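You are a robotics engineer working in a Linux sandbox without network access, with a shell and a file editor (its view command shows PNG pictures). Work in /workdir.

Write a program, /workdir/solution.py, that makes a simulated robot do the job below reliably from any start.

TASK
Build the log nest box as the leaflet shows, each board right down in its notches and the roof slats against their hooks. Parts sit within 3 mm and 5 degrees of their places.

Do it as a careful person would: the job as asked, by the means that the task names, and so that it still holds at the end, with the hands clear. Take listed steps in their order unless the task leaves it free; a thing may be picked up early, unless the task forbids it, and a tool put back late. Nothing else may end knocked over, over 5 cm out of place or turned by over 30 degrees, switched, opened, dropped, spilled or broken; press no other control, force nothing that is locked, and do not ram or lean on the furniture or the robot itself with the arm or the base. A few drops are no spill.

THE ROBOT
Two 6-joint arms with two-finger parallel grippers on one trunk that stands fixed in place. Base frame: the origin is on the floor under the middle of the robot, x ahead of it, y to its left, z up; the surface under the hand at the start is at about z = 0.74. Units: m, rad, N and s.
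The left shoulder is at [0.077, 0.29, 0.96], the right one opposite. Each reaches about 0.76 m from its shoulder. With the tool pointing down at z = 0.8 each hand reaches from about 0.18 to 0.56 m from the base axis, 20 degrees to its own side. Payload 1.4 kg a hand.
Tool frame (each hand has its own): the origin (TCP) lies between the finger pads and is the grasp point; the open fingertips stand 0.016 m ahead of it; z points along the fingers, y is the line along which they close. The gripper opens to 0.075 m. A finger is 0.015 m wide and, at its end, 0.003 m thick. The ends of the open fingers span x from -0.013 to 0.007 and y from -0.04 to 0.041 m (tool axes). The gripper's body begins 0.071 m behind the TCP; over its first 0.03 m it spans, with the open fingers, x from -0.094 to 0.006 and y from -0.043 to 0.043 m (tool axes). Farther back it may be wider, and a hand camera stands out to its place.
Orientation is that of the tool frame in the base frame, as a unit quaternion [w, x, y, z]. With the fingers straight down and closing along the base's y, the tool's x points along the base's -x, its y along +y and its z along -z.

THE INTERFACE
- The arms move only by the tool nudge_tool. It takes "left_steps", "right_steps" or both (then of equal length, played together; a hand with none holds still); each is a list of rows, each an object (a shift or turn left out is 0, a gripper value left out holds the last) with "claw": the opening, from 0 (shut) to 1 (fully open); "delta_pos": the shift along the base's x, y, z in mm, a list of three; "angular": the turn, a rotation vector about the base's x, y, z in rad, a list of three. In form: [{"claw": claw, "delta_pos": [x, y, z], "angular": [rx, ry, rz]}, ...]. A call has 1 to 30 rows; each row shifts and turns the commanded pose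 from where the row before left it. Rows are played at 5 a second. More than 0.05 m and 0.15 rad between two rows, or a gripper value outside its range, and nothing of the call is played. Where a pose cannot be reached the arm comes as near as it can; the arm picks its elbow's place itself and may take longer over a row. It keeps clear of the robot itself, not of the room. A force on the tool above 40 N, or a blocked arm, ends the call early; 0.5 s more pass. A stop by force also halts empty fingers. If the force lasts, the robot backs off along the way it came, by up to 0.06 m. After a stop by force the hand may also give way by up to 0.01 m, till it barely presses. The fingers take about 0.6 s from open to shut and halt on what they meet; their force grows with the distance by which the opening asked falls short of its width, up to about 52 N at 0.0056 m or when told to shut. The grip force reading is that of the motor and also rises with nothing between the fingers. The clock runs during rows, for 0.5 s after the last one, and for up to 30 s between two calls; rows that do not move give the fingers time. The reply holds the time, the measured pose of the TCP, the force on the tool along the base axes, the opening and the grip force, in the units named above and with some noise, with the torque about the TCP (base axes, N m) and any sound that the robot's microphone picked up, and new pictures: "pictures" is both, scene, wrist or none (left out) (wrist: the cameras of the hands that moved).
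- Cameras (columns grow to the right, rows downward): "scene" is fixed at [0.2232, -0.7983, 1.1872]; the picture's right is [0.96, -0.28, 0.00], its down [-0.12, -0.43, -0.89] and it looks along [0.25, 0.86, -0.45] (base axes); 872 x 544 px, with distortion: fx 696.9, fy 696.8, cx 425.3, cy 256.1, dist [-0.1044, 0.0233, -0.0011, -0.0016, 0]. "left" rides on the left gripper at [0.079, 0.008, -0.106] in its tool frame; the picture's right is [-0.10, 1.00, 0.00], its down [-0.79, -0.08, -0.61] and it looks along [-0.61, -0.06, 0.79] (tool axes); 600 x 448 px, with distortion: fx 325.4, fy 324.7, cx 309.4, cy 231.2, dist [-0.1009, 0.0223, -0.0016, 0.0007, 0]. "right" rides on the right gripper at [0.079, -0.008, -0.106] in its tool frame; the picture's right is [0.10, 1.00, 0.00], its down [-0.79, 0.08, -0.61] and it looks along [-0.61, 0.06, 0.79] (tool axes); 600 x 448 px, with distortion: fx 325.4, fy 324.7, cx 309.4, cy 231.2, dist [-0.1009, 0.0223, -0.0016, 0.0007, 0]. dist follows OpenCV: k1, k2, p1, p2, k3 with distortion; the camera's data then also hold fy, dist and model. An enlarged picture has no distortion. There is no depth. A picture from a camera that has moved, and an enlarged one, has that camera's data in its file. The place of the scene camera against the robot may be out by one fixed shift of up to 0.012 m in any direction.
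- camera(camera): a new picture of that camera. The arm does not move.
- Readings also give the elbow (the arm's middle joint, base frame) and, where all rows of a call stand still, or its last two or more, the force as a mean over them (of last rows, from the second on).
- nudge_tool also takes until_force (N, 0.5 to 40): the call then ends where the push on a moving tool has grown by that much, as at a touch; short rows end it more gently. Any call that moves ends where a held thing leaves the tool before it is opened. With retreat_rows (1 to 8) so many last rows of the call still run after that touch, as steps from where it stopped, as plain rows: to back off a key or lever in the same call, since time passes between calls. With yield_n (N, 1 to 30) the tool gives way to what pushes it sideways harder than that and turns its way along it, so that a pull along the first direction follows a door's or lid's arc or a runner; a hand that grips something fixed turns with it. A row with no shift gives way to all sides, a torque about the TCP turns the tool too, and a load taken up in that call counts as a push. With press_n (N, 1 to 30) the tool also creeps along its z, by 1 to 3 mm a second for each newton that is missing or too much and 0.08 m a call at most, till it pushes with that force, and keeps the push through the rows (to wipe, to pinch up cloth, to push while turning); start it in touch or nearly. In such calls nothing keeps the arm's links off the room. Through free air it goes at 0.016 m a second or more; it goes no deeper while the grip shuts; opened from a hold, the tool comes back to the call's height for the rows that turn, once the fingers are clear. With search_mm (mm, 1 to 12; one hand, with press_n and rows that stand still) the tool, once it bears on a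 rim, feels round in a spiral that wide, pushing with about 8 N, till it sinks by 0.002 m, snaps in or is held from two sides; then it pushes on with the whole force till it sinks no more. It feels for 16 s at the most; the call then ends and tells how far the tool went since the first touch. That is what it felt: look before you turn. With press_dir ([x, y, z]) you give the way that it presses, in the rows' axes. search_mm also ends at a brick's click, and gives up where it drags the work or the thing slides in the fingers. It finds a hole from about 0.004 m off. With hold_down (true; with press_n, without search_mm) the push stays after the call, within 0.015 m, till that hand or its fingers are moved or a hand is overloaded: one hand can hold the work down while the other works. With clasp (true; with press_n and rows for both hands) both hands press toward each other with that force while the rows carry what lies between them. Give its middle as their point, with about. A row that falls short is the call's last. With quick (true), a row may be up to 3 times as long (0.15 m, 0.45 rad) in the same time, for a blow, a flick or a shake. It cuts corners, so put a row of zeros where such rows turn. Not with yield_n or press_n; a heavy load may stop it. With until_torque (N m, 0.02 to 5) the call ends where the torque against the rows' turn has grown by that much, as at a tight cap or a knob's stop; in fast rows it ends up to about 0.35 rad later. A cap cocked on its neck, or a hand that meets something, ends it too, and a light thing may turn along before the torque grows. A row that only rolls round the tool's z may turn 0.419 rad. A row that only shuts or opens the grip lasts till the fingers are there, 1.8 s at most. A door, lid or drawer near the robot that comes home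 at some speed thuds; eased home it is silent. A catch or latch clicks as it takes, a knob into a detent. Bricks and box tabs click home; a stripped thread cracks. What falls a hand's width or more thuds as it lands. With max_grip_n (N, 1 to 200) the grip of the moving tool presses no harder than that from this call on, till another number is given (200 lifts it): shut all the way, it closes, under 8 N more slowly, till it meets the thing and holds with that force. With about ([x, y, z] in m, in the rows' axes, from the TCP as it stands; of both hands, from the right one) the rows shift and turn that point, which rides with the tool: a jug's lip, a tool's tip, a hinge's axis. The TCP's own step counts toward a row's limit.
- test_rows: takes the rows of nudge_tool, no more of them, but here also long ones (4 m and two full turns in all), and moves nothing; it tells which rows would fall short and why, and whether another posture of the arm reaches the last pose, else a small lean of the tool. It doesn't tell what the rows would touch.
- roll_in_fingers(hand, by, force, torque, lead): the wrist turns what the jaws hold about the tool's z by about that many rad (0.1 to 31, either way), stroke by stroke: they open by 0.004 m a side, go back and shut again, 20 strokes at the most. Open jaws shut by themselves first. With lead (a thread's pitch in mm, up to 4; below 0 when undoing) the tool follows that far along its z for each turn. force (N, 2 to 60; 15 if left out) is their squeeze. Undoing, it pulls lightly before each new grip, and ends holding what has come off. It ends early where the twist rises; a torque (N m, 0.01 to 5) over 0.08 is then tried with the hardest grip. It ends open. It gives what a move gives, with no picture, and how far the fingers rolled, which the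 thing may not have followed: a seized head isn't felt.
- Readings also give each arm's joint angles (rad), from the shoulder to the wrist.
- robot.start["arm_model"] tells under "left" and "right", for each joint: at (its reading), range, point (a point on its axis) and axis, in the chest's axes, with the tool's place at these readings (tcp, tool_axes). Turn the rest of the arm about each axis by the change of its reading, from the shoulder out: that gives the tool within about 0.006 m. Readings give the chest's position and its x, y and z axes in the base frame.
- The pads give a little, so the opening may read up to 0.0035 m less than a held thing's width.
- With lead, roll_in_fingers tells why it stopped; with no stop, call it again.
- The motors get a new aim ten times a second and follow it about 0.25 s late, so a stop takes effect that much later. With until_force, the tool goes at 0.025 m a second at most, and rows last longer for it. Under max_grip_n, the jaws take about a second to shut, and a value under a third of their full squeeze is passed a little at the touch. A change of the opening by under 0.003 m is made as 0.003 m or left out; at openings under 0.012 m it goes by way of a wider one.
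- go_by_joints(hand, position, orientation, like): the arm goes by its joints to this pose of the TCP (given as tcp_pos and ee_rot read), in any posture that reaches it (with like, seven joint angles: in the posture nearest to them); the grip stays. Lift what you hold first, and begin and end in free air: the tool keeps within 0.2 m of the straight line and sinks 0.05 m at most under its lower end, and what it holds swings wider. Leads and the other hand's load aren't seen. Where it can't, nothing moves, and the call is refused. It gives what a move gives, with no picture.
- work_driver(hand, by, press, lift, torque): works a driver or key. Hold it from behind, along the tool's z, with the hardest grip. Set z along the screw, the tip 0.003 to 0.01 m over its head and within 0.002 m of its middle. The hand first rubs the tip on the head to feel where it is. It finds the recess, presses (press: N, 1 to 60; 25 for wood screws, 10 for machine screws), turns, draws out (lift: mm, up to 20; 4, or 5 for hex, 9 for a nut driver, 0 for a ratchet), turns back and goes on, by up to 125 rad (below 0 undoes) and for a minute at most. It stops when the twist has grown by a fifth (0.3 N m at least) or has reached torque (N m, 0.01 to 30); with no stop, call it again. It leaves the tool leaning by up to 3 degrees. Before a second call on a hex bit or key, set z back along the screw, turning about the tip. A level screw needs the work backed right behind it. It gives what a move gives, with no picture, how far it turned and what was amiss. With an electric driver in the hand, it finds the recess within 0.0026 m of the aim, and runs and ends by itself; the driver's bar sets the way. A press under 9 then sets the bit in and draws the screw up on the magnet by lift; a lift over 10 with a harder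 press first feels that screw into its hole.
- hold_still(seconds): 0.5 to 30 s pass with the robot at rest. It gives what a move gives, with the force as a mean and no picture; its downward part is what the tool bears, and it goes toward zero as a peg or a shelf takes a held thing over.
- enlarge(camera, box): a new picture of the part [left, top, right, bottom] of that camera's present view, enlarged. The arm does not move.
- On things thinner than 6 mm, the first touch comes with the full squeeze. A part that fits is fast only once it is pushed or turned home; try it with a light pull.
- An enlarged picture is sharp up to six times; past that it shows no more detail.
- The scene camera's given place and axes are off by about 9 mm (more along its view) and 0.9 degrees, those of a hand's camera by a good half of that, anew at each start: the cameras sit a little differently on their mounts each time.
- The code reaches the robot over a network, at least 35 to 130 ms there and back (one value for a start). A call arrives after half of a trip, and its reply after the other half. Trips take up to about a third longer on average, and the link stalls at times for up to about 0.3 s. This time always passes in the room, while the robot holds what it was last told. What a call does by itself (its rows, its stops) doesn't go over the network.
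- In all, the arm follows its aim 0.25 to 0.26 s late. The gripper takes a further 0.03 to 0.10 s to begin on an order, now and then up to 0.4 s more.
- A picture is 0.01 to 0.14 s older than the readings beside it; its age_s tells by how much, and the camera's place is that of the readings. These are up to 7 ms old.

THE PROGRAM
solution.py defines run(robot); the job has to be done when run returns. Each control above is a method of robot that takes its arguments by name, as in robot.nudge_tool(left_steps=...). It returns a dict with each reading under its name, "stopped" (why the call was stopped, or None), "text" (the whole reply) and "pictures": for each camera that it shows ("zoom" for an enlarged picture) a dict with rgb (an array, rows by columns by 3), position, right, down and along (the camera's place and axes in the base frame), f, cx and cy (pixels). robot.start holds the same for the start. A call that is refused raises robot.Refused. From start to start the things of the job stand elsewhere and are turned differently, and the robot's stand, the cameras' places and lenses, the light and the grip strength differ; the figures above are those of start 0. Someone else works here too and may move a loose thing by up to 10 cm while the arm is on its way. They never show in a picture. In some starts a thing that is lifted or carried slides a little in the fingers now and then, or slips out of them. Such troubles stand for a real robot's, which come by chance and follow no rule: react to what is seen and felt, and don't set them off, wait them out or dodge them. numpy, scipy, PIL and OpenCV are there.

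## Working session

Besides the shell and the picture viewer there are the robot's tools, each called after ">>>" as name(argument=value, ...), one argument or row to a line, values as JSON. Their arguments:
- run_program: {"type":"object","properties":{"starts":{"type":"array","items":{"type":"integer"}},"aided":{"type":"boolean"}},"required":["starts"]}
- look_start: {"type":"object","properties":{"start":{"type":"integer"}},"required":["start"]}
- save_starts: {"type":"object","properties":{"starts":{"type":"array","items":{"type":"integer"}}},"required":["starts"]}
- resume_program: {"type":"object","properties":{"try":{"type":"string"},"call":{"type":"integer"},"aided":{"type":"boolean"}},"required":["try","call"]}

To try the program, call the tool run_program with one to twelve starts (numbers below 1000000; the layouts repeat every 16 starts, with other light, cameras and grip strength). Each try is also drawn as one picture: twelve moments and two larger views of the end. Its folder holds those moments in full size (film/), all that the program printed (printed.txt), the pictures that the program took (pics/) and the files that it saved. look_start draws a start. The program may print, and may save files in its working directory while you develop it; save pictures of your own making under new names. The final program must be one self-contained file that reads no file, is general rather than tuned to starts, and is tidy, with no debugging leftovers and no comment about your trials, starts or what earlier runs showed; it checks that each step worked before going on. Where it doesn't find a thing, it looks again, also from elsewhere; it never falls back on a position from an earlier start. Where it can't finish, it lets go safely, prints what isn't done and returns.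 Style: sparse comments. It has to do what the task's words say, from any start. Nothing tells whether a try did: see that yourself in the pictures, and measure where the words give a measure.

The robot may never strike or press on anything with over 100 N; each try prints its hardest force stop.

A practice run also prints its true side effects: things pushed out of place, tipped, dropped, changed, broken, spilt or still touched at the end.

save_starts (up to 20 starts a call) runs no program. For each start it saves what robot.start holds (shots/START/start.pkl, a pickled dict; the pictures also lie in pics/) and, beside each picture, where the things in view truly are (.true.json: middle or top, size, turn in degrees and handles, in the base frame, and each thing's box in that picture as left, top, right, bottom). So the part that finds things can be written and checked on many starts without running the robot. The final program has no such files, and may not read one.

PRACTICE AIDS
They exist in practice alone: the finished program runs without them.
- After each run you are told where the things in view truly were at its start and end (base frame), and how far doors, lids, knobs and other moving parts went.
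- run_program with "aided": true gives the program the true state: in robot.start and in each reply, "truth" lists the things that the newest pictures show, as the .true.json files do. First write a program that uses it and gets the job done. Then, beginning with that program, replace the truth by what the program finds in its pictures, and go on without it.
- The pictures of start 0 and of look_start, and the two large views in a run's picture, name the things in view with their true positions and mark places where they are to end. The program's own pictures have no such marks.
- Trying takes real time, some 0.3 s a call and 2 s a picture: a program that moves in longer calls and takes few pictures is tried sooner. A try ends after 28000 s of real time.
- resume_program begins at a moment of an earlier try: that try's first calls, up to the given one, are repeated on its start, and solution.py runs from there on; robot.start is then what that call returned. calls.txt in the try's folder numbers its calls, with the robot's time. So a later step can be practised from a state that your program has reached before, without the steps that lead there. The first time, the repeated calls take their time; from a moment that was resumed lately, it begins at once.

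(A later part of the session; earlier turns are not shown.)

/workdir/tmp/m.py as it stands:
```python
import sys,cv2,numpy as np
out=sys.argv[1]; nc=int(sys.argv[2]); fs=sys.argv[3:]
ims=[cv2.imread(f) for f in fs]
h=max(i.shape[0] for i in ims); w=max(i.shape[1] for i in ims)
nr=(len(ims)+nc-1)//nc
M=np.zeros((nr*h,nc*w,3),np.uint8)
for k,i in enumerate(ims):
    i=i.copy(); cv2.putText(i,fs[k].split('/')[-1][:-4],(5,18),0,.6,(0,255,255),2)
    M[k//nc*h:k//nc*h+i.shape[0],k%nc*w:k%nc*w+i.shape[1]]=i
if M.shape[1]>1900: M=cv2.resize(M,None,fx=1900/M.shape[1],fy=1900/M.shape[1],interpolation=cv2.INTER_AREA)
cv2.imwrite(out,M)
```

View /workdir/tmp/a.png

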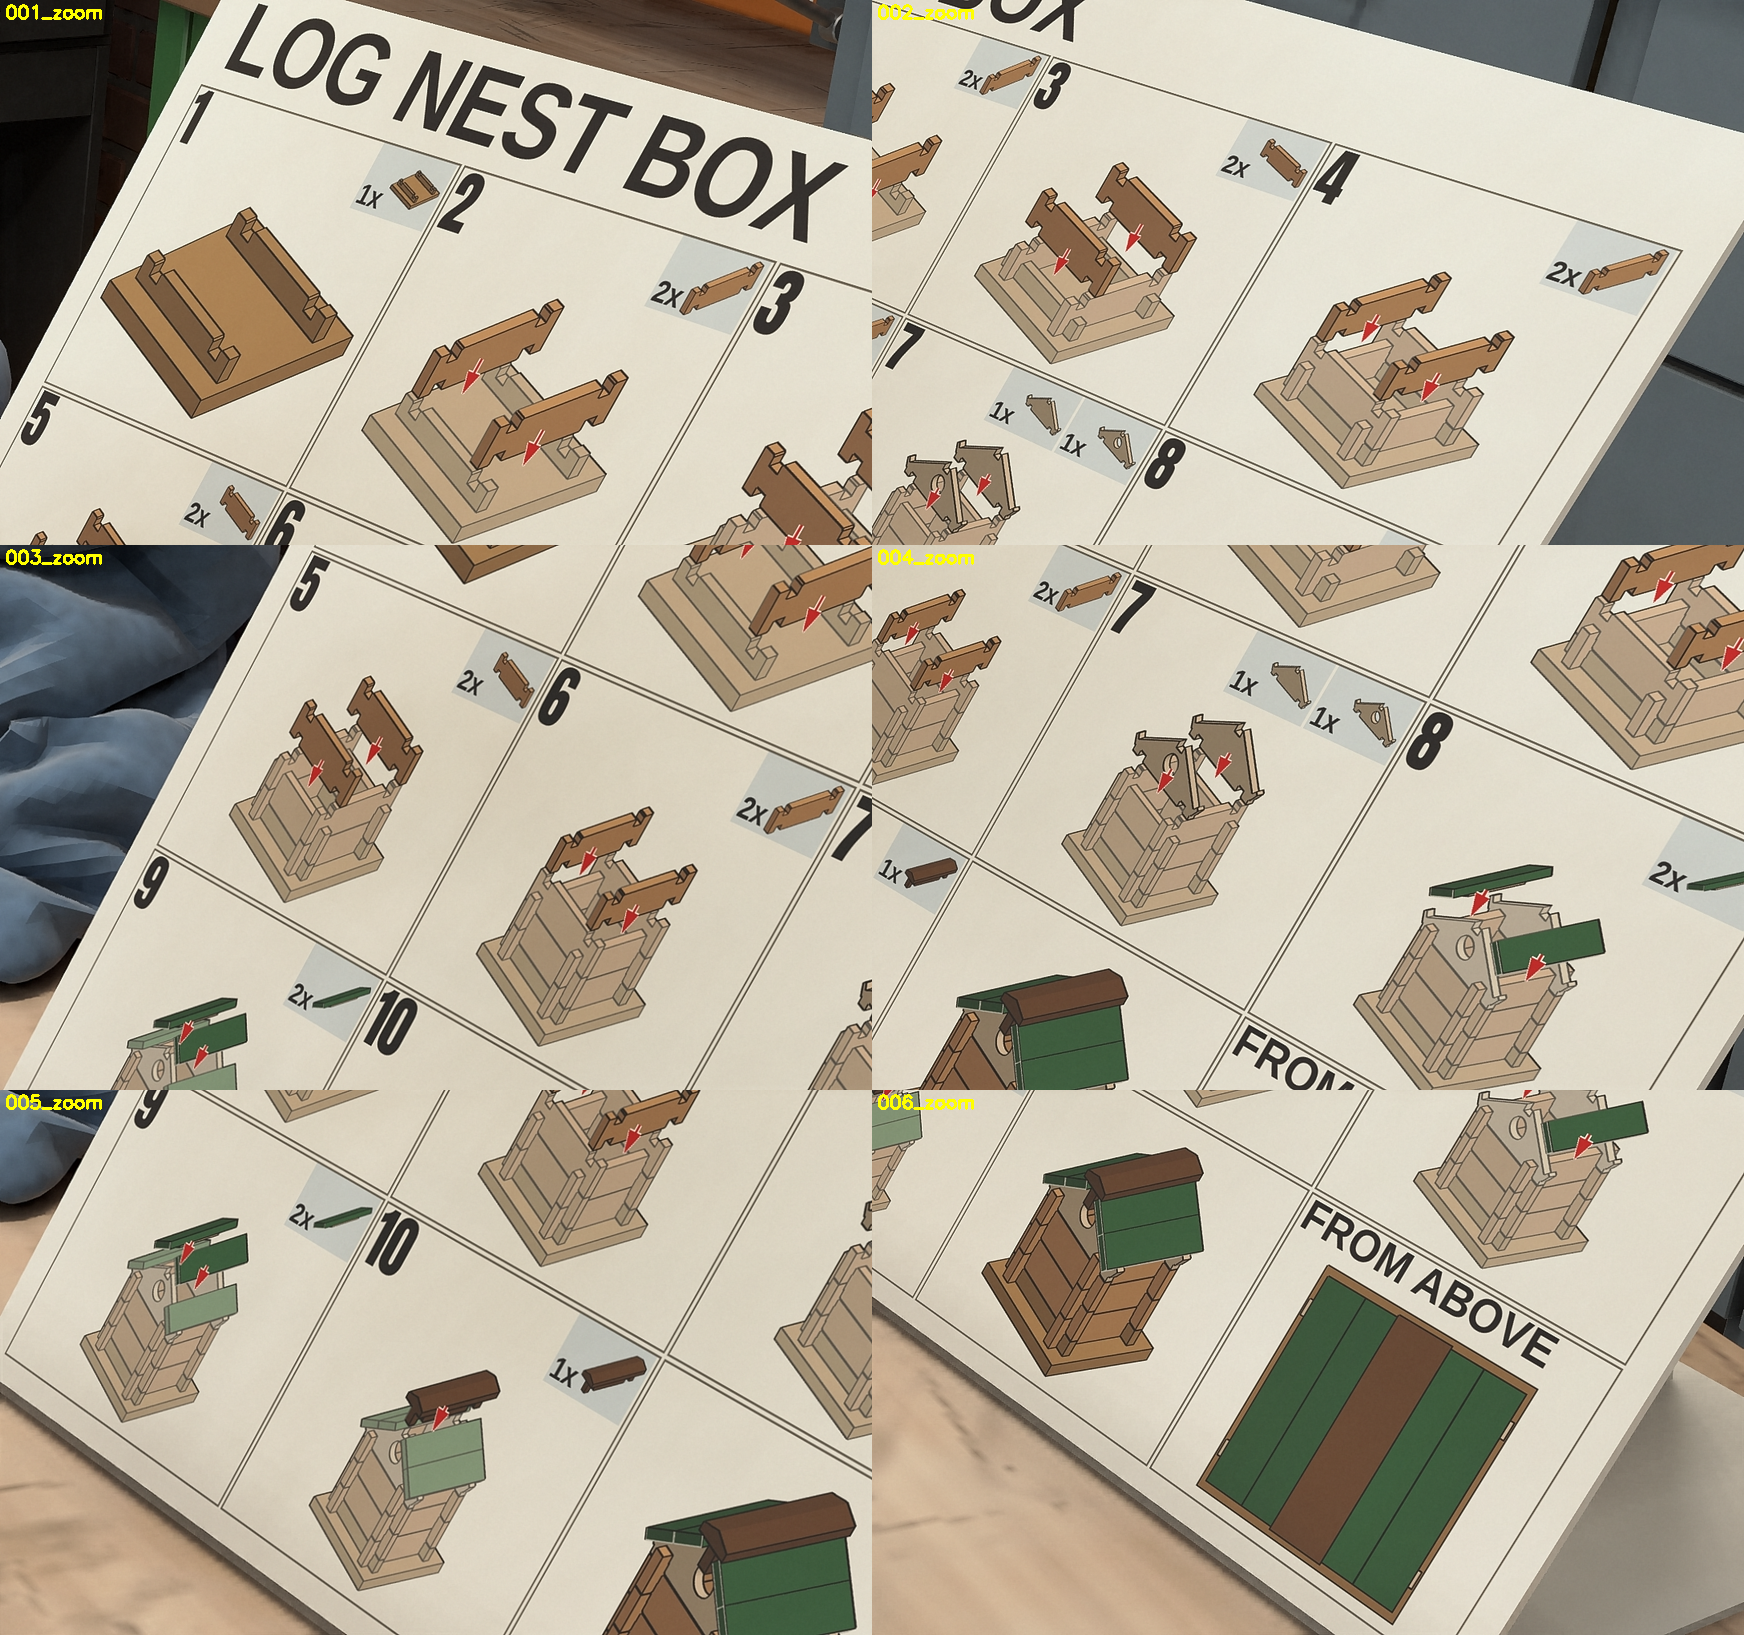

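View /workdir/tmp/b.png

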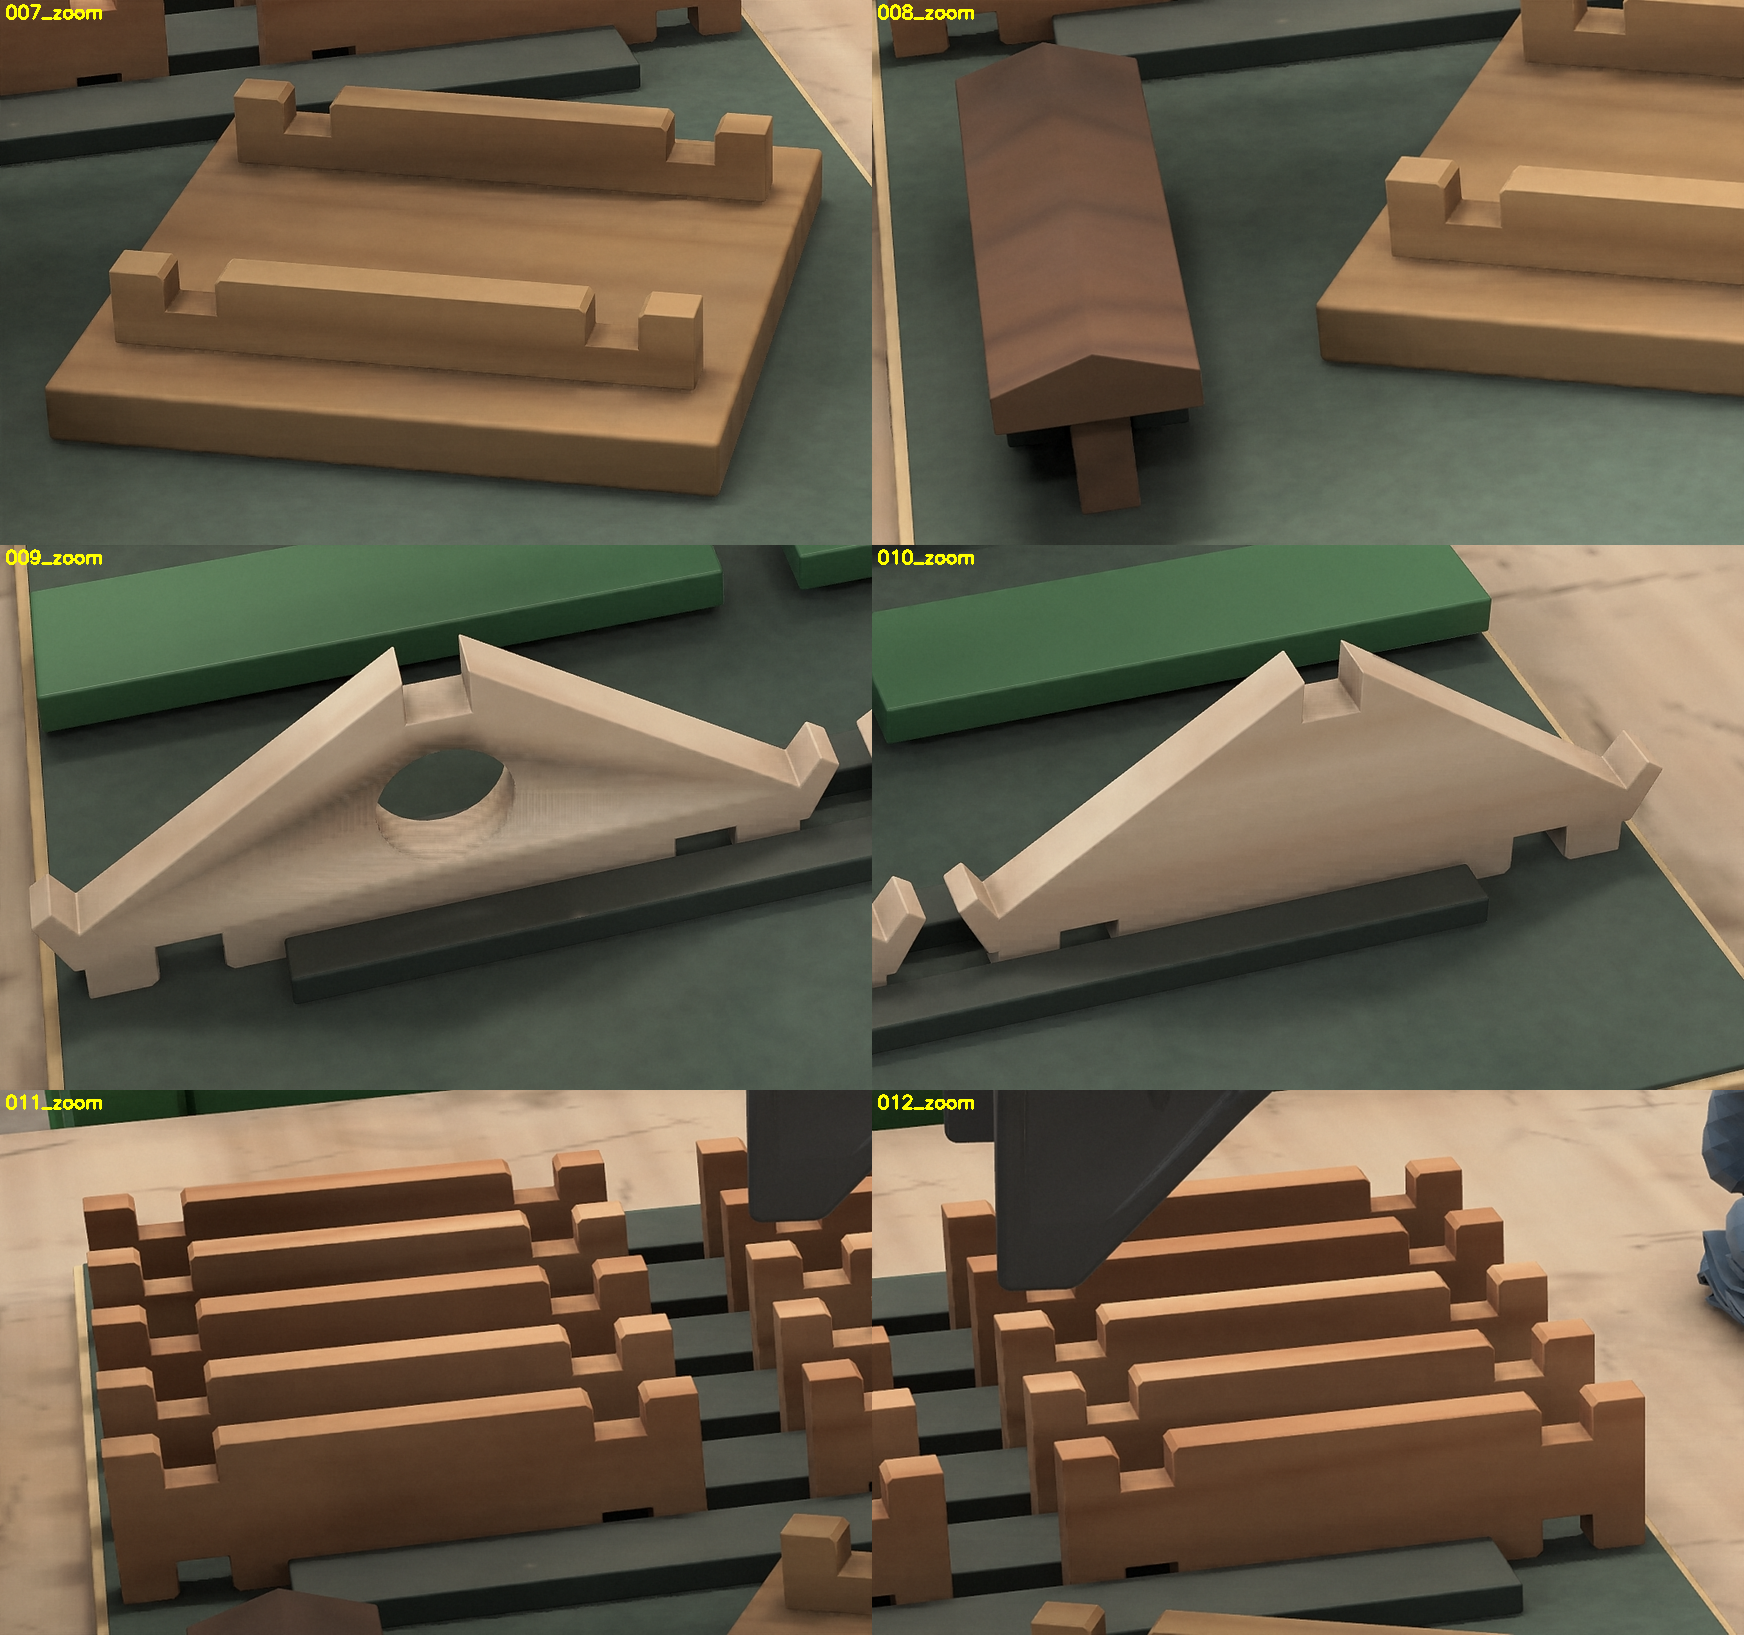

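View /workdir/runs/003_start0/film.png

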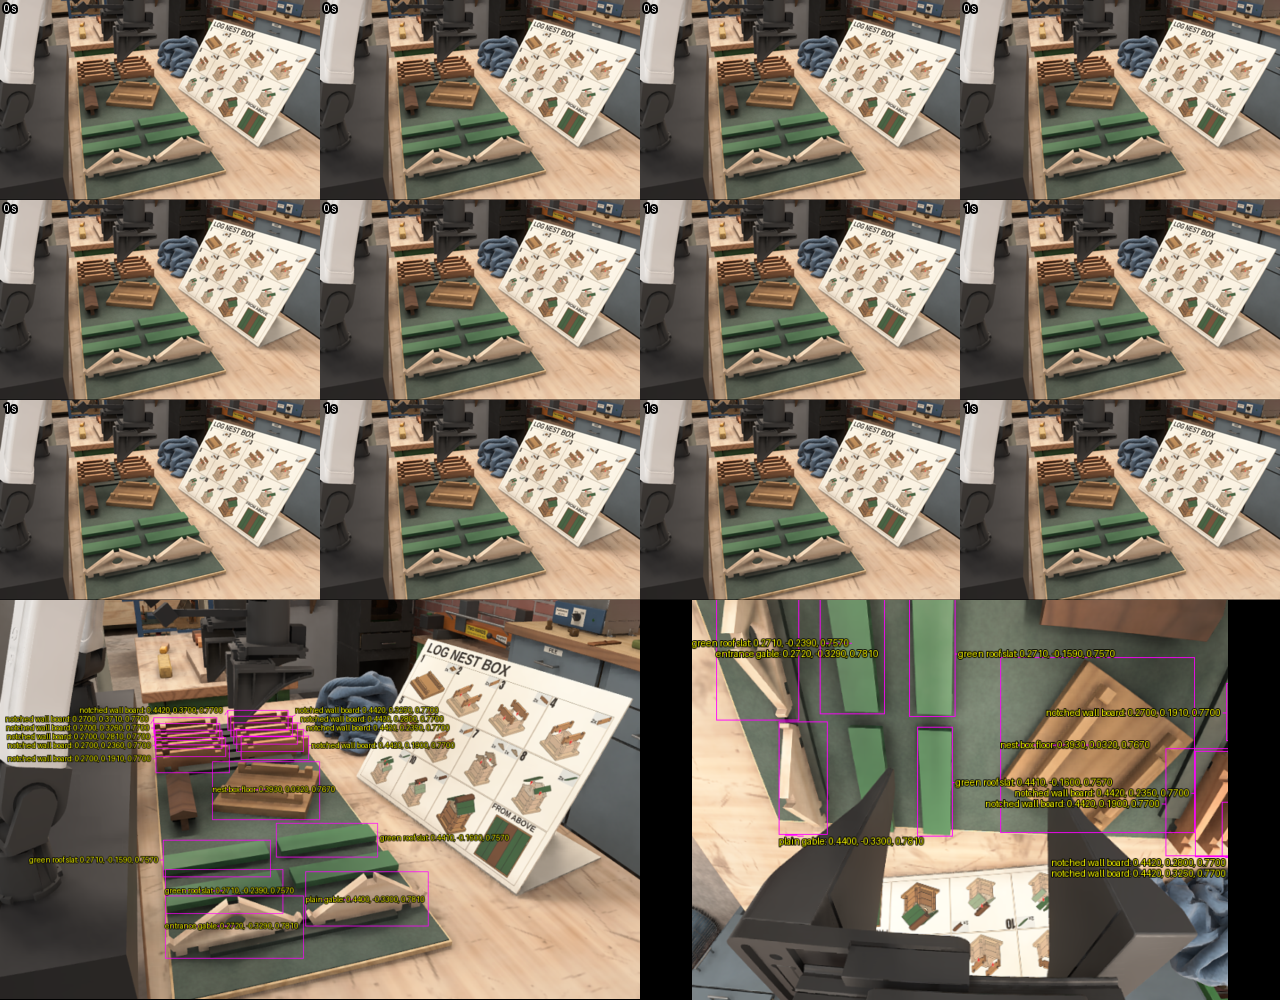

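```bash
cd /workdir
cat > tmp/kin0.py <<'E'
import pickle,numpy as np
from scipy.spatial.transform import Rotation as Rot
np.set_printoptions(precision=4,suppress=True)
for st in (0,1,2):
  s=pickle.load(open(f'shots/{st}/start.pkl','rb'))
  for h in ('left','right'):
    m=s['arm_model'][h]
    at=np.array(m['at']);P=np.array(m['point']);A=np.array(m['axis'])
    # to zero configuration
    R=np.eye(3);t=np.zeros(3);P0=[];A0=[]
    for j in range(7):
        P0.append(R@P[j]+t);A0.append(R@A[j])
        if j==2: continue
        r=Rot.from_rotvec(-at[j]*A[j]/np.linalg.norm(A[j])).as_matrix()
        t=R@(P[j]-r@P[j])+t;R=R@r
    print(st,h);
    if st==0: print(np.c_[P0,A0])
    print(R@np.array(m['tcp'])+t,(R@np.array(m['tool_axes']).T).ravel())
E
python3 tmp/kin0.py; python3 -c "import numba" ; python3 -c "import torch"; which gcc cc g++; pip list 2>/dev/null | head -40
```

```text
0 left
[[ 0.06    0.3    -0.0409  0.      0.     -1.    ]
 [ 0.08    0.3     0.      0.      1.      0.    ]
 [ 0.08    0.3     0.      0.      0.      0.    ]
 [ 0.08    0.3     0.264   0.      1.     -0.    ]
 [ 0.0199  0.3     0.509   0.      1.      0.    ]
 [-0.0195  0.3     0.583  -1.      0.     -0.0001]
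 [ 0.02    0.2647  0.5829  0.0001  1.     -0.    ]]
[0.064  0.1337 0.583 ] [ 1.     -0.0001 -0.0001 -0.0001  0.     -1.      0.      1.      0.    ]
0 right
[[ 0.06   -0.3    -0.0409  0.      0.      1.    ]
 [ 0.08   -0.3    -0.     -0.0001  1.      0.    ]
 [ 0.08   -0.3    -0.      0.      0.      0.    ]
 [ 0.0799 -0.2999  0.264  -0.0001  1.      0.    ]
 [ 0.0199 -0.3     0.509  -0.0001  1.      0.    ]
 [-0.0197 -0.3     0.583   0.9999  0.      0.    ]
 [ 0.0198 -0.2647  0.583  -0.0001  1.      0.0001]]
[ 0.0639 -0.1336  0.5831] [ 1.      0.0001 -0.0001  0.      0.0001  1.      0.0001 -1.      0.0001]
1 left
[0.064  0.1337 0.583 ] [ 1.      0.     -0.0001 -0.0002  0.     -1.     -0.      1.     -0.    ]
1 right
[ 0.064  -0.1336  0.583 ] [ 1.      0.0001 -0.0001  0.0001  0.      1.0001  0.0001 -1.     -0.0001]
2 left
[0.0639 0.1337 0.5831] [ 1.     -0.0001  0.0001  0.0001  0.0001 -1.      0.0001  1.     -0.    ]
2 right
[ 0.0641 -0.1338  0.5831] [ 1.      0.0002  0.      0.     -0.      1.      0.0001 -1.      0.0001]Traceback (most recent call last):
  File "<string>", line 1, in <module>
    import numba
ModuleNotFoundError: No module named 'numba'
Traceback (most recent call last):
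  File "<string>", line 1, in <module>
    import torch
ModuleNotFoundError: No module named 'torch'
which: no gcc in (/usr/local/sbin:/usr/local/bin:/usr/sbin:/usr/bin:/sbin:/bin)
which: no cc in (/usr/local/sbin:/usr/local/bin:/usr/sbin:/usr/bin:/sbin:/bin)
which: no g++ in (/usr/local/sbin:/usr/local/bin:/usr/sbin:/usr/bin:/sbin:/bin)
```

```bash
cd /workdir; cat > solution.py <<'E'
import numpy as np, pickle, time
from scipy.spatial.transform import Rotation as Rot
LOG=[]
def quat(q): return Rot.from_quat([q[1],q[2],q[3],q[0]]).as_matrix()
def down(yaw=0,pitch=0,roll=0):
    return Rot.from_euler('z',yaw,degrees=True).as_matrix()@np.diag([-1.,1,-1])@Rot.from_euler('yx',[pitch,roll],degrees=True).as_matrix()
def run(robot):
    st={'r':robot.start}
    cmd={h:[np.array(robot.start[h+'_tcp_pos']),quat(robot.start[h+'_ee_rot'])] for h in ('left','right')}
    def log(tag,r,**k):
        LOG.append(dict(tag=tag,r={a:b for a,b in r.items()},**k))
    def go(h,p,R,hold=2,**kw):
        p=np.array(p,float)
        d=p-cmd[h][0]; w=Rot.from_matrix(R@cmd[h][1].T).as_rotvec()
        n=int(max(np.linalg.norm(d)/0.025,np.linalg.norm(w)/0.1))+1
        rows=[dict(delta_pos=list(d*1000/n),angular=list(w/n))]*n+[dict(delta_pos=[0,0,0])]*hold
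        t=time.time()
        r=robot.nudge_tool(**{h+'_steps':rows},**kw)
        cmd[h]=[p,R]
        e=np.array(r[h+'_tcp_pos'])-p; ew=Rot.from_matrix(quat(r[h+'_ee_rot'])@R.T).as_rotvec()
        print(h,p.round(4),'err',(e*1000).round(1),np.degrees(ew).round(2),r['stopped'],r[h+'_force'],'t',r['clock'],round(time.time()-t,2),len(rows))
        st['r']=r
        return r
    def pic(h):
        t=time.time()
        r=robot.enlarge(camera=h,box=[0,0,600,448])
        log('pic',st['r'],h=h,pic=r['pictures']['zoom'])
        print('   pic',round(time.time()-t,2),list(r.keys()))
    for h,s in (('left',1),('right',-1)):
        for p,R in [([.36,.25*s,.97],down()),([.36,.25*s,.87],down()),([.45,.25*s,.87],down(0,-20)),([.30,.3*s,.87],down(-50*s)),([.36,.2*s,.87],down(30*s)),([.38,.1*s,.88],down(-80*s)),([.38,.03*s,.86],down(-20*s)),([.38,.03*s,.93],down(-20*s,0,25)),([.38,.03*s,.93],down(-20*s,0,-25)),([.3,.03*s,.9],down(-60*s,20)),([.36,.1*s,.86],down(-30*s))]:
            go(h,p,R); pic(h)
        r=robot.camera(camera=h); log('cam',r,h=h)
        p=cmd[h][0].copy();R=cmd[h][1]
        for ax in range(3):
            for d in (1,1,1,1,1,-1,-1,-1,-1,-1,-1,-1,3,-3,2):
                p[ax]+=d*.001; r=go(h,p,R,hold=1); log('step',r,h=h,cmd=p.copy())
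        print(r['text'])
        go(h,[.3,.35*s,1.0],down())
    pickle.dump(LOG,open('log.pkl','wb'))
E
```

```text
(no output)
```

>>> run_program(
  starts=[0],
)

```text
start 0: the program ran to its end; ended at 152 s after 138 calls; force stops 0; side effects: none; picture: runs/004_start0/film.png
truly, at the start (base frame, m): nest box floor middle [0.393, 0.032, 0.767], turned -26.0 degrees; notched wall board middle [0.27, 0.191, 0.77], turned 0.0 degrees; notched wall board middle [0.442, 0.19, 0.77], turned 0.0 degrees; notched wall board middle [0.27, 0.236, 0.77], turned 0.0 degrees; notched wall board middle [0.442, 0.235, 0.77], turned 0.0 degrees; notched wall board middle [0.27, 0.281, 0.77], turned 0.0 degrees; notched wall board middle [0.442, 0.28, 0.77], turned 0.0 degrees; notched wall board middle [0.27, 0.326, 0.77], turned 0.0 degrees; notched wall board middle [0.442, 0.325, 0.77], turned 0.0 degrees; notched wall board middle [0.27, 0.371, 0.77], turned 0.0 degrees; notched wall board middle [0.442, 0.37, 0.77], turned 0.0 degrees; entrance gable middle [0.272, -0.329, 0.781], turned 0.0 degrees; plain gable middle [0.44, -0.33, 0.781], turned 0.0 degrees; green roof slat middle [0.271, -0.159, 0.757], turned -90.0 degrees; green roof slat middle [0.441, -0.16, 0.757], turned -90.0 degrees; green roof slat middle [0.271, -0.239, 0.757], turned -90.0 degrees
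truly, at the end (base frame, m): nest box floor middle [0.393, 0.032, 0.767], turned -26.0 degrees; notched wall board middle [0.27, 0.191, 0.77], turned 0.0 degrees; notched wall board middle [0.442, 0.19, 0.77], turned 0.0 degrees; notched wall board middle [0.27, 0.236, 0.77], turned 0.0 degrees; notched wall board middle [0.442, 0.235, 0.77], turned 0.0 degrees; notched wall board middle [0.27, 0.281, 0.77], turned 0.0 degrees; notched wall board middle [0.442, 0.28, 0.77], turned 0.0 degrees; notched wall board middle [0.27, 0.326, 0.77], turned 0.0 degrees; notched wall board middle [0.442, 0.325, 0.77], turned 0.0 degrees; notched wall board middle [0.27, 0.371, 0.77], turned 0.0 degrees; notched wall board middle [0.442, 0.37, 0.77], turned 0.0 degrees; entrance gable middle [0.272, -0.329, 0.781], turned 0.0 degrees; plain gable middle [0.44, -0.33, 0.781], turned 0.0 degrees; green roof slat middle [0.271, -0.159, 0.757], turned -90.0 degrees; green roof slat middle [0.441, -0.16, 0.757], turned -90.0 degrees; green roof slat middle [0.271, -0.239, 0.757], turned -90.0 degrees
4.2  -4.3 -26.2] [10.95  3.05 -2.78] None [-0.4, 0.3, -0.5] t 135.1 0.95 2
right [ 0.36  -0.1    0.862] err [  4.1  -4.4 -26.9] [10.95  3.05 -2.78] None [0.1, -0.1, -1.4] t 136.1 0.9 2
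right [ 0.36  -0.1    0.863] err [  4.1  -4.4 -27.9] [10.95  3.05 -2.78] None [-0.8, 0.4, 0.0] t 137.0 0.85 2
right [ 0.36  -0.1    0.864] err [  4.4  -4.4 -27.5] [10.95  3.05 -2.78] None [1.1, -0.3, -1.2] t 138.0 1.14 2
right [ 0.36  -0.1    0.865] err [  4.1  -4.3 -27.2] [10.95  3.05 -2.67] None [-0.5, 0.2, -1.4] t 138.9 1.01 2
right [ 0.36  -0.1    0.864] err [  5.1  -3.7 -25.9] [11.12  2.86 -2.67] None [0.0, -0.1, -0.8] t 139.9 0.93 2
right [ 0.36  -0.1    0.863] err [  5.3  -3.7 -25. ] [11.12  2.86 -2.78] None [-0.2, 0.6, -1.1] t 140.9 1.54 2
right [ 0.36  -0.1    0.862] err [  5.4  -3.7 -24.1] [11.12  2.86 -2.78] None [0.4, 0.1, -0.4] t 141.8 1.26 2
right [ 0.36  -0.1    0.861] err [  5.6  -3.6 -23.2] [11.15  2.75 -2.78] None [-0.4, 1.3, 0.0] t 142.8 1.28 2
right [ 0.36 -0.1   0.86] err [  5.2  -3.7 -23.1] [11.15  2.75 -2.67] None [0.1, -0.1, -0.3] t 143.8 1.29 2
right [ 0.36  -0.1    0.859] err [  5.6  -3.6 -22.3] [11.18  2.64 -2.67] None [1.7, 0.3, 1.2] t 144.7 1.24 2
right [ 0.36  -0.1    0.858] err [  5.3  -3.3 -22.2] [11.21  2.53 -2.67] None [0.9, -0.2, 0.5] t 145.7 1.16 2
right [ 0.36  -0.1    0.861] err [  5.3  -3.8 -24.9] [11.18  2.64 -2.78] None [0.5, -0.4, -0.4] t 146.7 1.45 2
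right [ 0.36  -0.1    0.858] err [  5.4  -3.5 -22.2] [11.21  2.53 -2.67] None [-0.3, -0.3, 0.2] t 147.6 1.42 2
right [ 0.36 -0.1   0.86] err [  5.3  -3.7 -24.1] [11.18  2.64 -2.67] None [-1.5, -1.2, -0.2] t 148.6 1.3 2
clock: 148.6
left_tcp_pos: [0.3799, 0.3487, 1.0277]
left_ee_rot: [0.155, -0.331, 0.93, -0.051]
left_force: [0.6, -0.5, -0.4]
left_torque: [0.03, -0.02, 0.02]
left_finger_gap: 0.0749
left_grip_force: 0.0
left_joint angles: [-0.248, 0.061, 0.0, 1.578, 1.182, 1.497, 0.447]
left_elbow: [0.0952, 0.309, 1.2242]
right_tcp_pos: [0.3653, -0.1037, 0.8359]
right_ee_rot: [0.003, -0.235, 0.967, 0.1]
right_force: [-1.5, -1.2, -0.2]
right_torque: [-0.03, 0.02, 0.05]
right_finger_gap: 0.0749
right_grip_force: 0.1
right_joint angles: [0.482, 0.576, 0.0, 1.67, 0.841, 1.379, 0.012]
right_elbow: [0.2049, -0.2241, 1.181]
right joints allow a turn about the tool's z of: [2.094, -2.094]
chest position: [-0.0001, 0.0, 0.9598]
chest axes: [[1.0, 0.0, 0.0], [0.0, 1.0, 0.0], [0.0, 0.0, 1.0]]
right [ 0.3  -0.35  1.  ] err [  4.8  -0.2 -24.6] [11.02 -3.1  -2.87] None [0.2, 0.6, -0.6] t 151.9 3.21 14
```

```bash
cd /workdir; ls runs runs/*4_start0; cat runs/004_start0/printed.txt | cut -c1-170 | head -100
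```

```text
runs:
002_start1
003_start0
004_start0

runs/004_start0:
calls.txt
film
film.png
log.pkl
pics
printed.txt
solution.py
left [0.36 0.25 0.97] err [ 1.  -0.1  0.4] [ 0.   -0.23  0.23] None [-5.3, 0.0, -2.5] t 2.2 2.13 8
   pic 0.66 ['stopped', 'text', '0.89 times; it has an f, cx and cy of its own', 'pictures']
left [0.36 0.25 0.87] err [-0.4 -0.3  2.1] [ 0.   -0.23  0.23] None [-0.6, -0.1, 0.6] t 4.0 1.95 6
   pic 0.65 ['stopped', 'text', '0.89 times; it has an f, cx and cy of its own', 'pictures']
left [0.45 0.25 0.87] err [-1.  -3.2  2. ] [-0.23 -0.04 -0.04] None [0.7, -0.2, -1.6] t 5.8 2.02 6
   pic 1.02 ['stopped', 'text', '0.89 times; it has an f, cx and cy of its own', 'pictures']
left [0.3  0.3  0.87] err [ 1.9  0.3 -2.4] [-0.06  0.15  0.1 ] None [1.2, -0.7, -0.2] t 8.8 3.41 12
   pic 0.86 ['stopped', 'text', '0.89 times; it has an f, cx and cy of its own', 'pictures']
left [0.36 0.2  0.87] err [0.3 2.2 0.5] [-0.16 -0.28 -0.2 ] None [-0.8, -0.8, 0.1] t 12.7 4.41 16
   pic 0.94 ['stopped', 'text', '0.89 times; it has an f, cx and cy of its own', 'pictures']
left [0.38 0.1  0.88] err [1.5 1.6 0.3] [0.  0.  0.3] None [-1.9, 1.2, 0.4] t 17.7 5.36 22
   pic 0.99 ['stopped', 'text', '0.89 times; it has an f, cx and cy of its own', 'pictures']
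left [0.38 0.03 0.86] err [2.  1.1 2.2] [-0.27 -0.19 -0.28] None [-1.9, 1.2, 0.5] t 20.9 4.34 13
   pic 0.65 ['stopped', 'text', '0.89 times; it has an f, cx and cy of its own', 'pictures']
left [0.38 0.03 0.93] err [ 0.5 -0.2 -5. ] [ 0.23  0.47 -0.04] None [0.2, -0.4, 0.3] t 22.9 2.69 7
   pic 1.77 ['stopped', 'text', '0.89 times; it has an f, cx and cy of its own', 'pictures']
left [0.38 0.03 0.93] err [ 0.6 -0.2  0.6] [-23.28   8.35  -0.32] None [-1.5, 1.0, -0.6] t 24.8 2.16 11
   pic 0.59 ['stopped', 'text', '0.89 times; it has an f, cx and cy of its own', 'pictures']
left [0.3  0.03 0.9 ] err [79.6  0.2 29.9] [-12.47 -15.42  38.8 ] None [-2.9, 2.1, -1.2] t 25.6 1.76 11
   pic 0.64 ['stopped', 'text', '0.89 times; it has an f, cx and cy of its own', 'pictures']
left [0.36 0.1  0.86] err [78.9  2.1 26.2] [-14.24 -12.34  38.49] None [1.6, -1.2, -0.4] t 28.0 2.95 9
   pic 1.01 ['stopped', 'text', '0.89 times; it has an f, cx and cy of its own', 'pictures']
left [0.361 0.1   0.86 ] err [78.1  2.3 26.3] [-14.24 -12.34  38.49] None [2.1, -1.0, 0.3] t 29.1 1.16 2
left [0.362 0.1   0.86 ] err [77.   2.1 26.2] [-14.24 -12.34  38.49] None [-0.2, -0.2, -1.2] t 30.1 1.31 2
left [0.363 0.1   0.86 ] err [77.3  2.1 27.3] [-14.41 -12.53  38.48] None [-1.7, 0.5, -1.3] t 31.0 1.33 2
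left [0.364 0.1   0.86 ] err [78.2  1.3 29.4] [-14.62 -12.85  38.59] None [-1.9, 0.8, 0.4] t 32.0 1.33 2
left [0.365 0.1   0.86 ] err [77.6  1.7 29.6] [-14.62 -12.85  38.59] None [-1.6, 1.1, 0.1] t 33.0 1.29 2
left [0.364 0.1   0.86 ] err [78.5  1.4 29.7] [-14.73 -12.82  38.47] None [-0.1, 0.0, -0.3] t 33.9 1.3 2
left [0.363 0.1   0.86 ] err [79.5  1.4 29.7] [-14.73 -12.82  38.47] None [-0.8, 0.4, -0.2] t 34.9 1.67 2
left [0.362 0.1   0.86 ] err [80.1  1.2 29.5] [-14.62 -12.85  38.59] None [1.0, -0.2, -0.7] t 35.9 1.35 2
left [0.361 0.1   0.86 ] err [78.5  2.  26.9] [-14.27 -12.45  38.6 ] None [2.1, -0.1, -0.1] t 36.8 1.32 2
left [0.36 0.1  0.86] err [78.1  2.3 25.8] [-14.24 -12.34  38.61] None [1.4, -0.7, 0.2] t 37.8 1.28 2
left [0.359 0.1   0.86 ] err [78.4  2.3 26.1] [-14.24 -12.34  38.61] None [1.2, -0.5, 0.3] t 38.8 1.27 2
left [0.358 0.1   0.86 ] err [77.8  2.5 26.2] [-14.24 -12.34  38.61] None [1.6, -0.9, 0.3] t 39.7 1.26 2
left [0.361 0.1   0.86 ] err [77.6  1.9 28.9] [-14.56 -12.63  38.71] None [-0.8, 1.0, -1.2] t 40.7 1.72 2
left [0.358 0.1   0.86 ] err [79.7  1.8 27.7] [-14.56 -12.63  38.6 ] None [1.5, -0.5, 0.7] t 41.6 1.32 2
left [0.36 0.1  0.86] err [78.6  1.9 28.5] [-14.59 -12.74  38.71] None [-1.7, 0.5, 0.3] t 42.6 1.21 2
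left [0.36  0.101 0.86 ] err [78.7  1.1 28.6] [-14.59 -12.74  38.71] None [-0.8, 1.2, 0.0] t 43.6 1.21 2
left [0.36  0.102 0.86 ] err [79.2  0.6 28.4] [-14.59 -12.74  38.71] None [0.2, -0.3, 0.4] t 44.5 1.25 2
left [0.36  0.103 0.86 ] err [79.2 -0.4 28.4] [-14.59 -12.74  38.71] None [-0.7, 0.2, -0.1] t 45.5 1.23 2
left [0.36  0.104 0.86 ] err [79.2 -0.3 28.1] [-14.48 -12.77  38.83] None [1.6, -0.9, 0.7] t 46.5 1.67 2
left [0.36  0.105 0.86 ] err [78.9  0.3 27.4] [-14.34 -12.69  38.95] None [0.9, -0.9, -0.2] t 47.4 1.37 2
left [0.36  0.104 0.86 ] err [78.9  1.2 27.4] [-14.45 -12.66  38.94] None [-1.5, -0.7, -1.0] t 48.4 1.32 2
left [0.36  0.103 0.86 ] err [78.3  1.3 27.2] [-14.41 -12.53  38.71] None [-0.1, 1.1, -0.9] t 49.4 1.29 2
left [0.36  0.102 0.86 ] err [78.1  1.6 27.5] [-14.41 -12.53  38.71] None [-0.6, 0.1, 0.3] t 50.3 1.0 2
left [0.36  0.101 0.86 ] err [77.8  2.1 27.4] [-14.41 -12.53  38.71] None [-0.3, 0.0, -1.2] t 51.3 1.16 2
left [0.36 0.1  0.86] err [79.   1.9 28.7] [-14.59 -12.74  38.71] None [-0.8, -0.1, -0.3] t 52.2 1.44 2
left [0.36  0.099 0.86 ] err [78.7  2.4 28.7] [-14.59 -12.74  38.71] None [-0.5, 1.2, 0.4] t 53.2 1.03 2
left [0.36  0.098 0.86 ] err [80.2  1.8 30.8] [-14.88 -12.9   38.58] None [-1.3, 0.1, -0.3] t 54.2 1.26 2
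left [0.36  0.101 0.86 ] err [79.9  0.2 29.9] [-14.74 -12.82  38.7 ] None [1.5, -1.0, 0.9] t 55.1 0.86 2
left [0.36  0.098 0.86 ] err [79.3  1.5 29.7] [-14.74 -12.82  38.7 ] None [0.1, 0.6, 0.4] t 56.1 0.9 2
left [0.36 0.1  0.86] err [79.6  0.  29.7] [-14.74 -12.82  38.7 ] None [0.2, -0.3, 0.0] t 57.1 1.33 2
left [0.36  0.1   0.861] err [79.5  0.5 28.9] [-14.74 -12.82  38.7 ] None [-0.4, 0.0, 0.2] t 58.0 1.57 2
left [0.36  0.1   0.862] err [79.   0.7 27.9] [-14.57 -12.63  38.83] None [-0.8, -0.3, -0.8] t 59.0 1.21 2
left [0.36  0.1   0.863] err [78.8  0.7 26.9] [-14.57 -12.63  38.83] None [-0.6, 0.3, -0.8] t 60.0 1.21 2
left [0.36  0.1   0.864] err [78.5  0.8 27.1] [-14.45 -12.66  38.83] None [-0.4, 0.3, -0.4] t 60.9 1.21 2
left [0.36  0.1   0.865] err [78.7  0.9 26.8] [-14.45 -12.66  38.83] None [-0.4, -0.6, -0.6] t 61.9 1.2 2
left [0.36  0.1   0.864] err [78.6  0.1 27.6] [-14.54 -12.51  38.72] None [-0.3, 0.1, -0.5] t 62.8 1.2 2
left [0.36  0.1   0.863] err [78.7  0.4 28.6] [-14.45 -12.66  38.83] None [0.2, -0.8, 0.4] t 63.8 1.6 2
left [0.36  0.1   0.862] err [78.5  0.7 28.5] [-14.57 -12.63  38.83] None [1.5, -0.9, -0.2] t 64.8 1.22 2
left [0.36  0.1   0.861] err [79.   0.6 29.5] [-14.57 -12.63  38.83] None [0.0, 0.9, 1.2] t 65.7 0.94 2
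left [0.36 0.1  0.86] err [79.   0.7 30.4] [-14.57 -12.63  38.83] None [1.6, -0.5, 0.3] t 66.7 1.09 2
left [0.36  0.1   0.859] err [79.   0.5 30.8] [-14.59 -12.74  38.71] None [0.9, -0.7, 0.0] t 67.7 0.85 2
left [0.36  0.1   0.858] err [79.4  0.3 31.5] [-14.74 -12.82  38.7 ] None [0.2, 0.5, -0.2] t 68.6 1.48 2
left [0.36  0.1   0.861] err [79.1  0.5 28.6] [-14.71 -12.71  38.71] None [-0.5, 0.6, -0.5] t 69.6 1.47 2
left [0.36  0.1   0.858] err [79.6  0.1 30.7] [-14.88 -12.9   38.7 ] None [0.6, -0.3, 1.3] t 70.5 1.42 2
left [0.36 0.1  0.86] err [79.4  0.1 28.8] [-14.85 -12.79  38.7 ] None [0.4, -0.5, 0.2] t 71.5 1.12 2
clock: 71.5
left_tcp_pos: [0.4394, 0.1001, 0.8888]
left_ee_rot: [0.138, -0.078, 0.983, -0.094]
left_force: [0.4, -0.5, 0.2]
left_torque: [-0.05, 0.0, -0.01]
left_finger_gap: 0.0749
left_grip_force: 0.1
left_joint angles: [0.415, 0.476, 0.0, 1.606, 0.726, 1.539, 0.581]
left_elbow: [0.189, 0.243, 1.195]
right_tcp_pos: [0.3188, -0.1061, 0.9716]
right_ee_rot: [0.008, -0.002, 1.0, 0.006]
right_force: [0.4, -0.1, 0.9]
right_torque: [-0.03, -0.02, 0.0]
right_finger_gap: 0.0749
right_grip_force: 0.0
right_joint angles: [0.569, 0.318, 0.0, 1.487, 1.318, 1.569, 0.565]
right_elbow: [0.146, -0.245, 1.2109]
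left joints allow a turn about the tool's z of: [2.793, -1.396]
chest position: [-0.0001, 0.0, 0.9598]
chest axes: [[1.0, 0.0, 0.0], [0.0, 1.0, 0.0], [0.0, 0.0, 1.0]]
left [0.3  0.35 1.  ] err [79.9 -1.2 27.6] [ -5.98 -18.18  38.83] None [-0.2, 0.2, -1.0] t 74.9 4.29 14
right [ 0.36 -0.25  0.97] err [0.6 0.1 1.4] [-0.23 -0.23  0.  ] None [-1.7, 0.3, 0.5] t 77.0 3.48 8
   pic 0.62 ['stopped', 'text', '0.89 times; it has an f, cx and cy of its own', 'pictures']
right [ 0.36 -0.25  0.87] err [-1.3 -0.4  2.8] [-0.23  0.    0.11] None [-0.2, -0.4, 0.6] t 78.9 1.55 6
   pic 0.55 ['stopped', 'text', '0.89 times; it has an f, cx and cy of its own', 'pictures']
right [ 0.45 -0.25  0.87] err [-1.8  2.8  0.2] [ 0.23 -0.04  0.04] None [-0.6, -0.1, -0.5] t 80.7 2.42 6
   pic 0.99 ['stopped', 'text', '0.89 times; it has an f, cx and cy of its own', 'pictures']
right [ 0.3  -0.3   0.87] err [ 2.8 -0.3 -2.7] [ 0.21  0.1  -0.31] None [1.4, -0.3, 0.2] t 83.7 4.06 12
   pic 0.62 ['stopped', 'text', '0.89 times; it has an f, cx and cy of its own', 'pictures']
right [ 0.36 -0.2   0.87] err [-0.3 -1.5  0.1] [ 0.05 -0.25  0.09] None [-1.4, -1.4, -1.0] t 87.5 3.53 16
   pic 1.18 ['stopped', 'text', '0.89 times; it has an f, cx and cy of its own', 'pictures']
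right [ 0.38 -0.1   0.88] err [ 0.6 -1.4  0.8] [ 0.15 -0.18 -0.3 ] None [-0.1, -1.0, -1.2] t 92.6 6.82 22
   pic 0.99 ['stopped', 'text', '0.89 times; it has an f, cx and cy of its own', 'pictures']
```

```bash
cd /workdir; cat runs/004_start0/pics/001_zoom.json; ls runs/004_start0/pics | grep png | tr '\n' ' '; python3 tmp/m.py tmp/a.png 3 $(ls runs/004_start0/pics/*zoom*.png | sed -n '1p;2p;3p;4p;6p;7p;12p;13p;17p')
```

```text
000_left.png 000_right.png 000_scene.png 002_zoom.png 004_zoom.png 007_zoom.png 009_zoom.png 012_zoom.png 015_zoom.png 017_zoom.png 020_zoom.png 022_zoom.png 024_zoom.png 027_zoom.png 028_left.png 084_zoom.png 086_zoom.png 089_zoom.png 091_zoom.png 094_zoom.png 097_zoom.png 099_zoom.png 101_zoom.png 104_zoom.png 106_zoom.png 108_zoom.png 109_right.png cat: runs/004_start0/pics/001_zoom.json: No such file or directory
```

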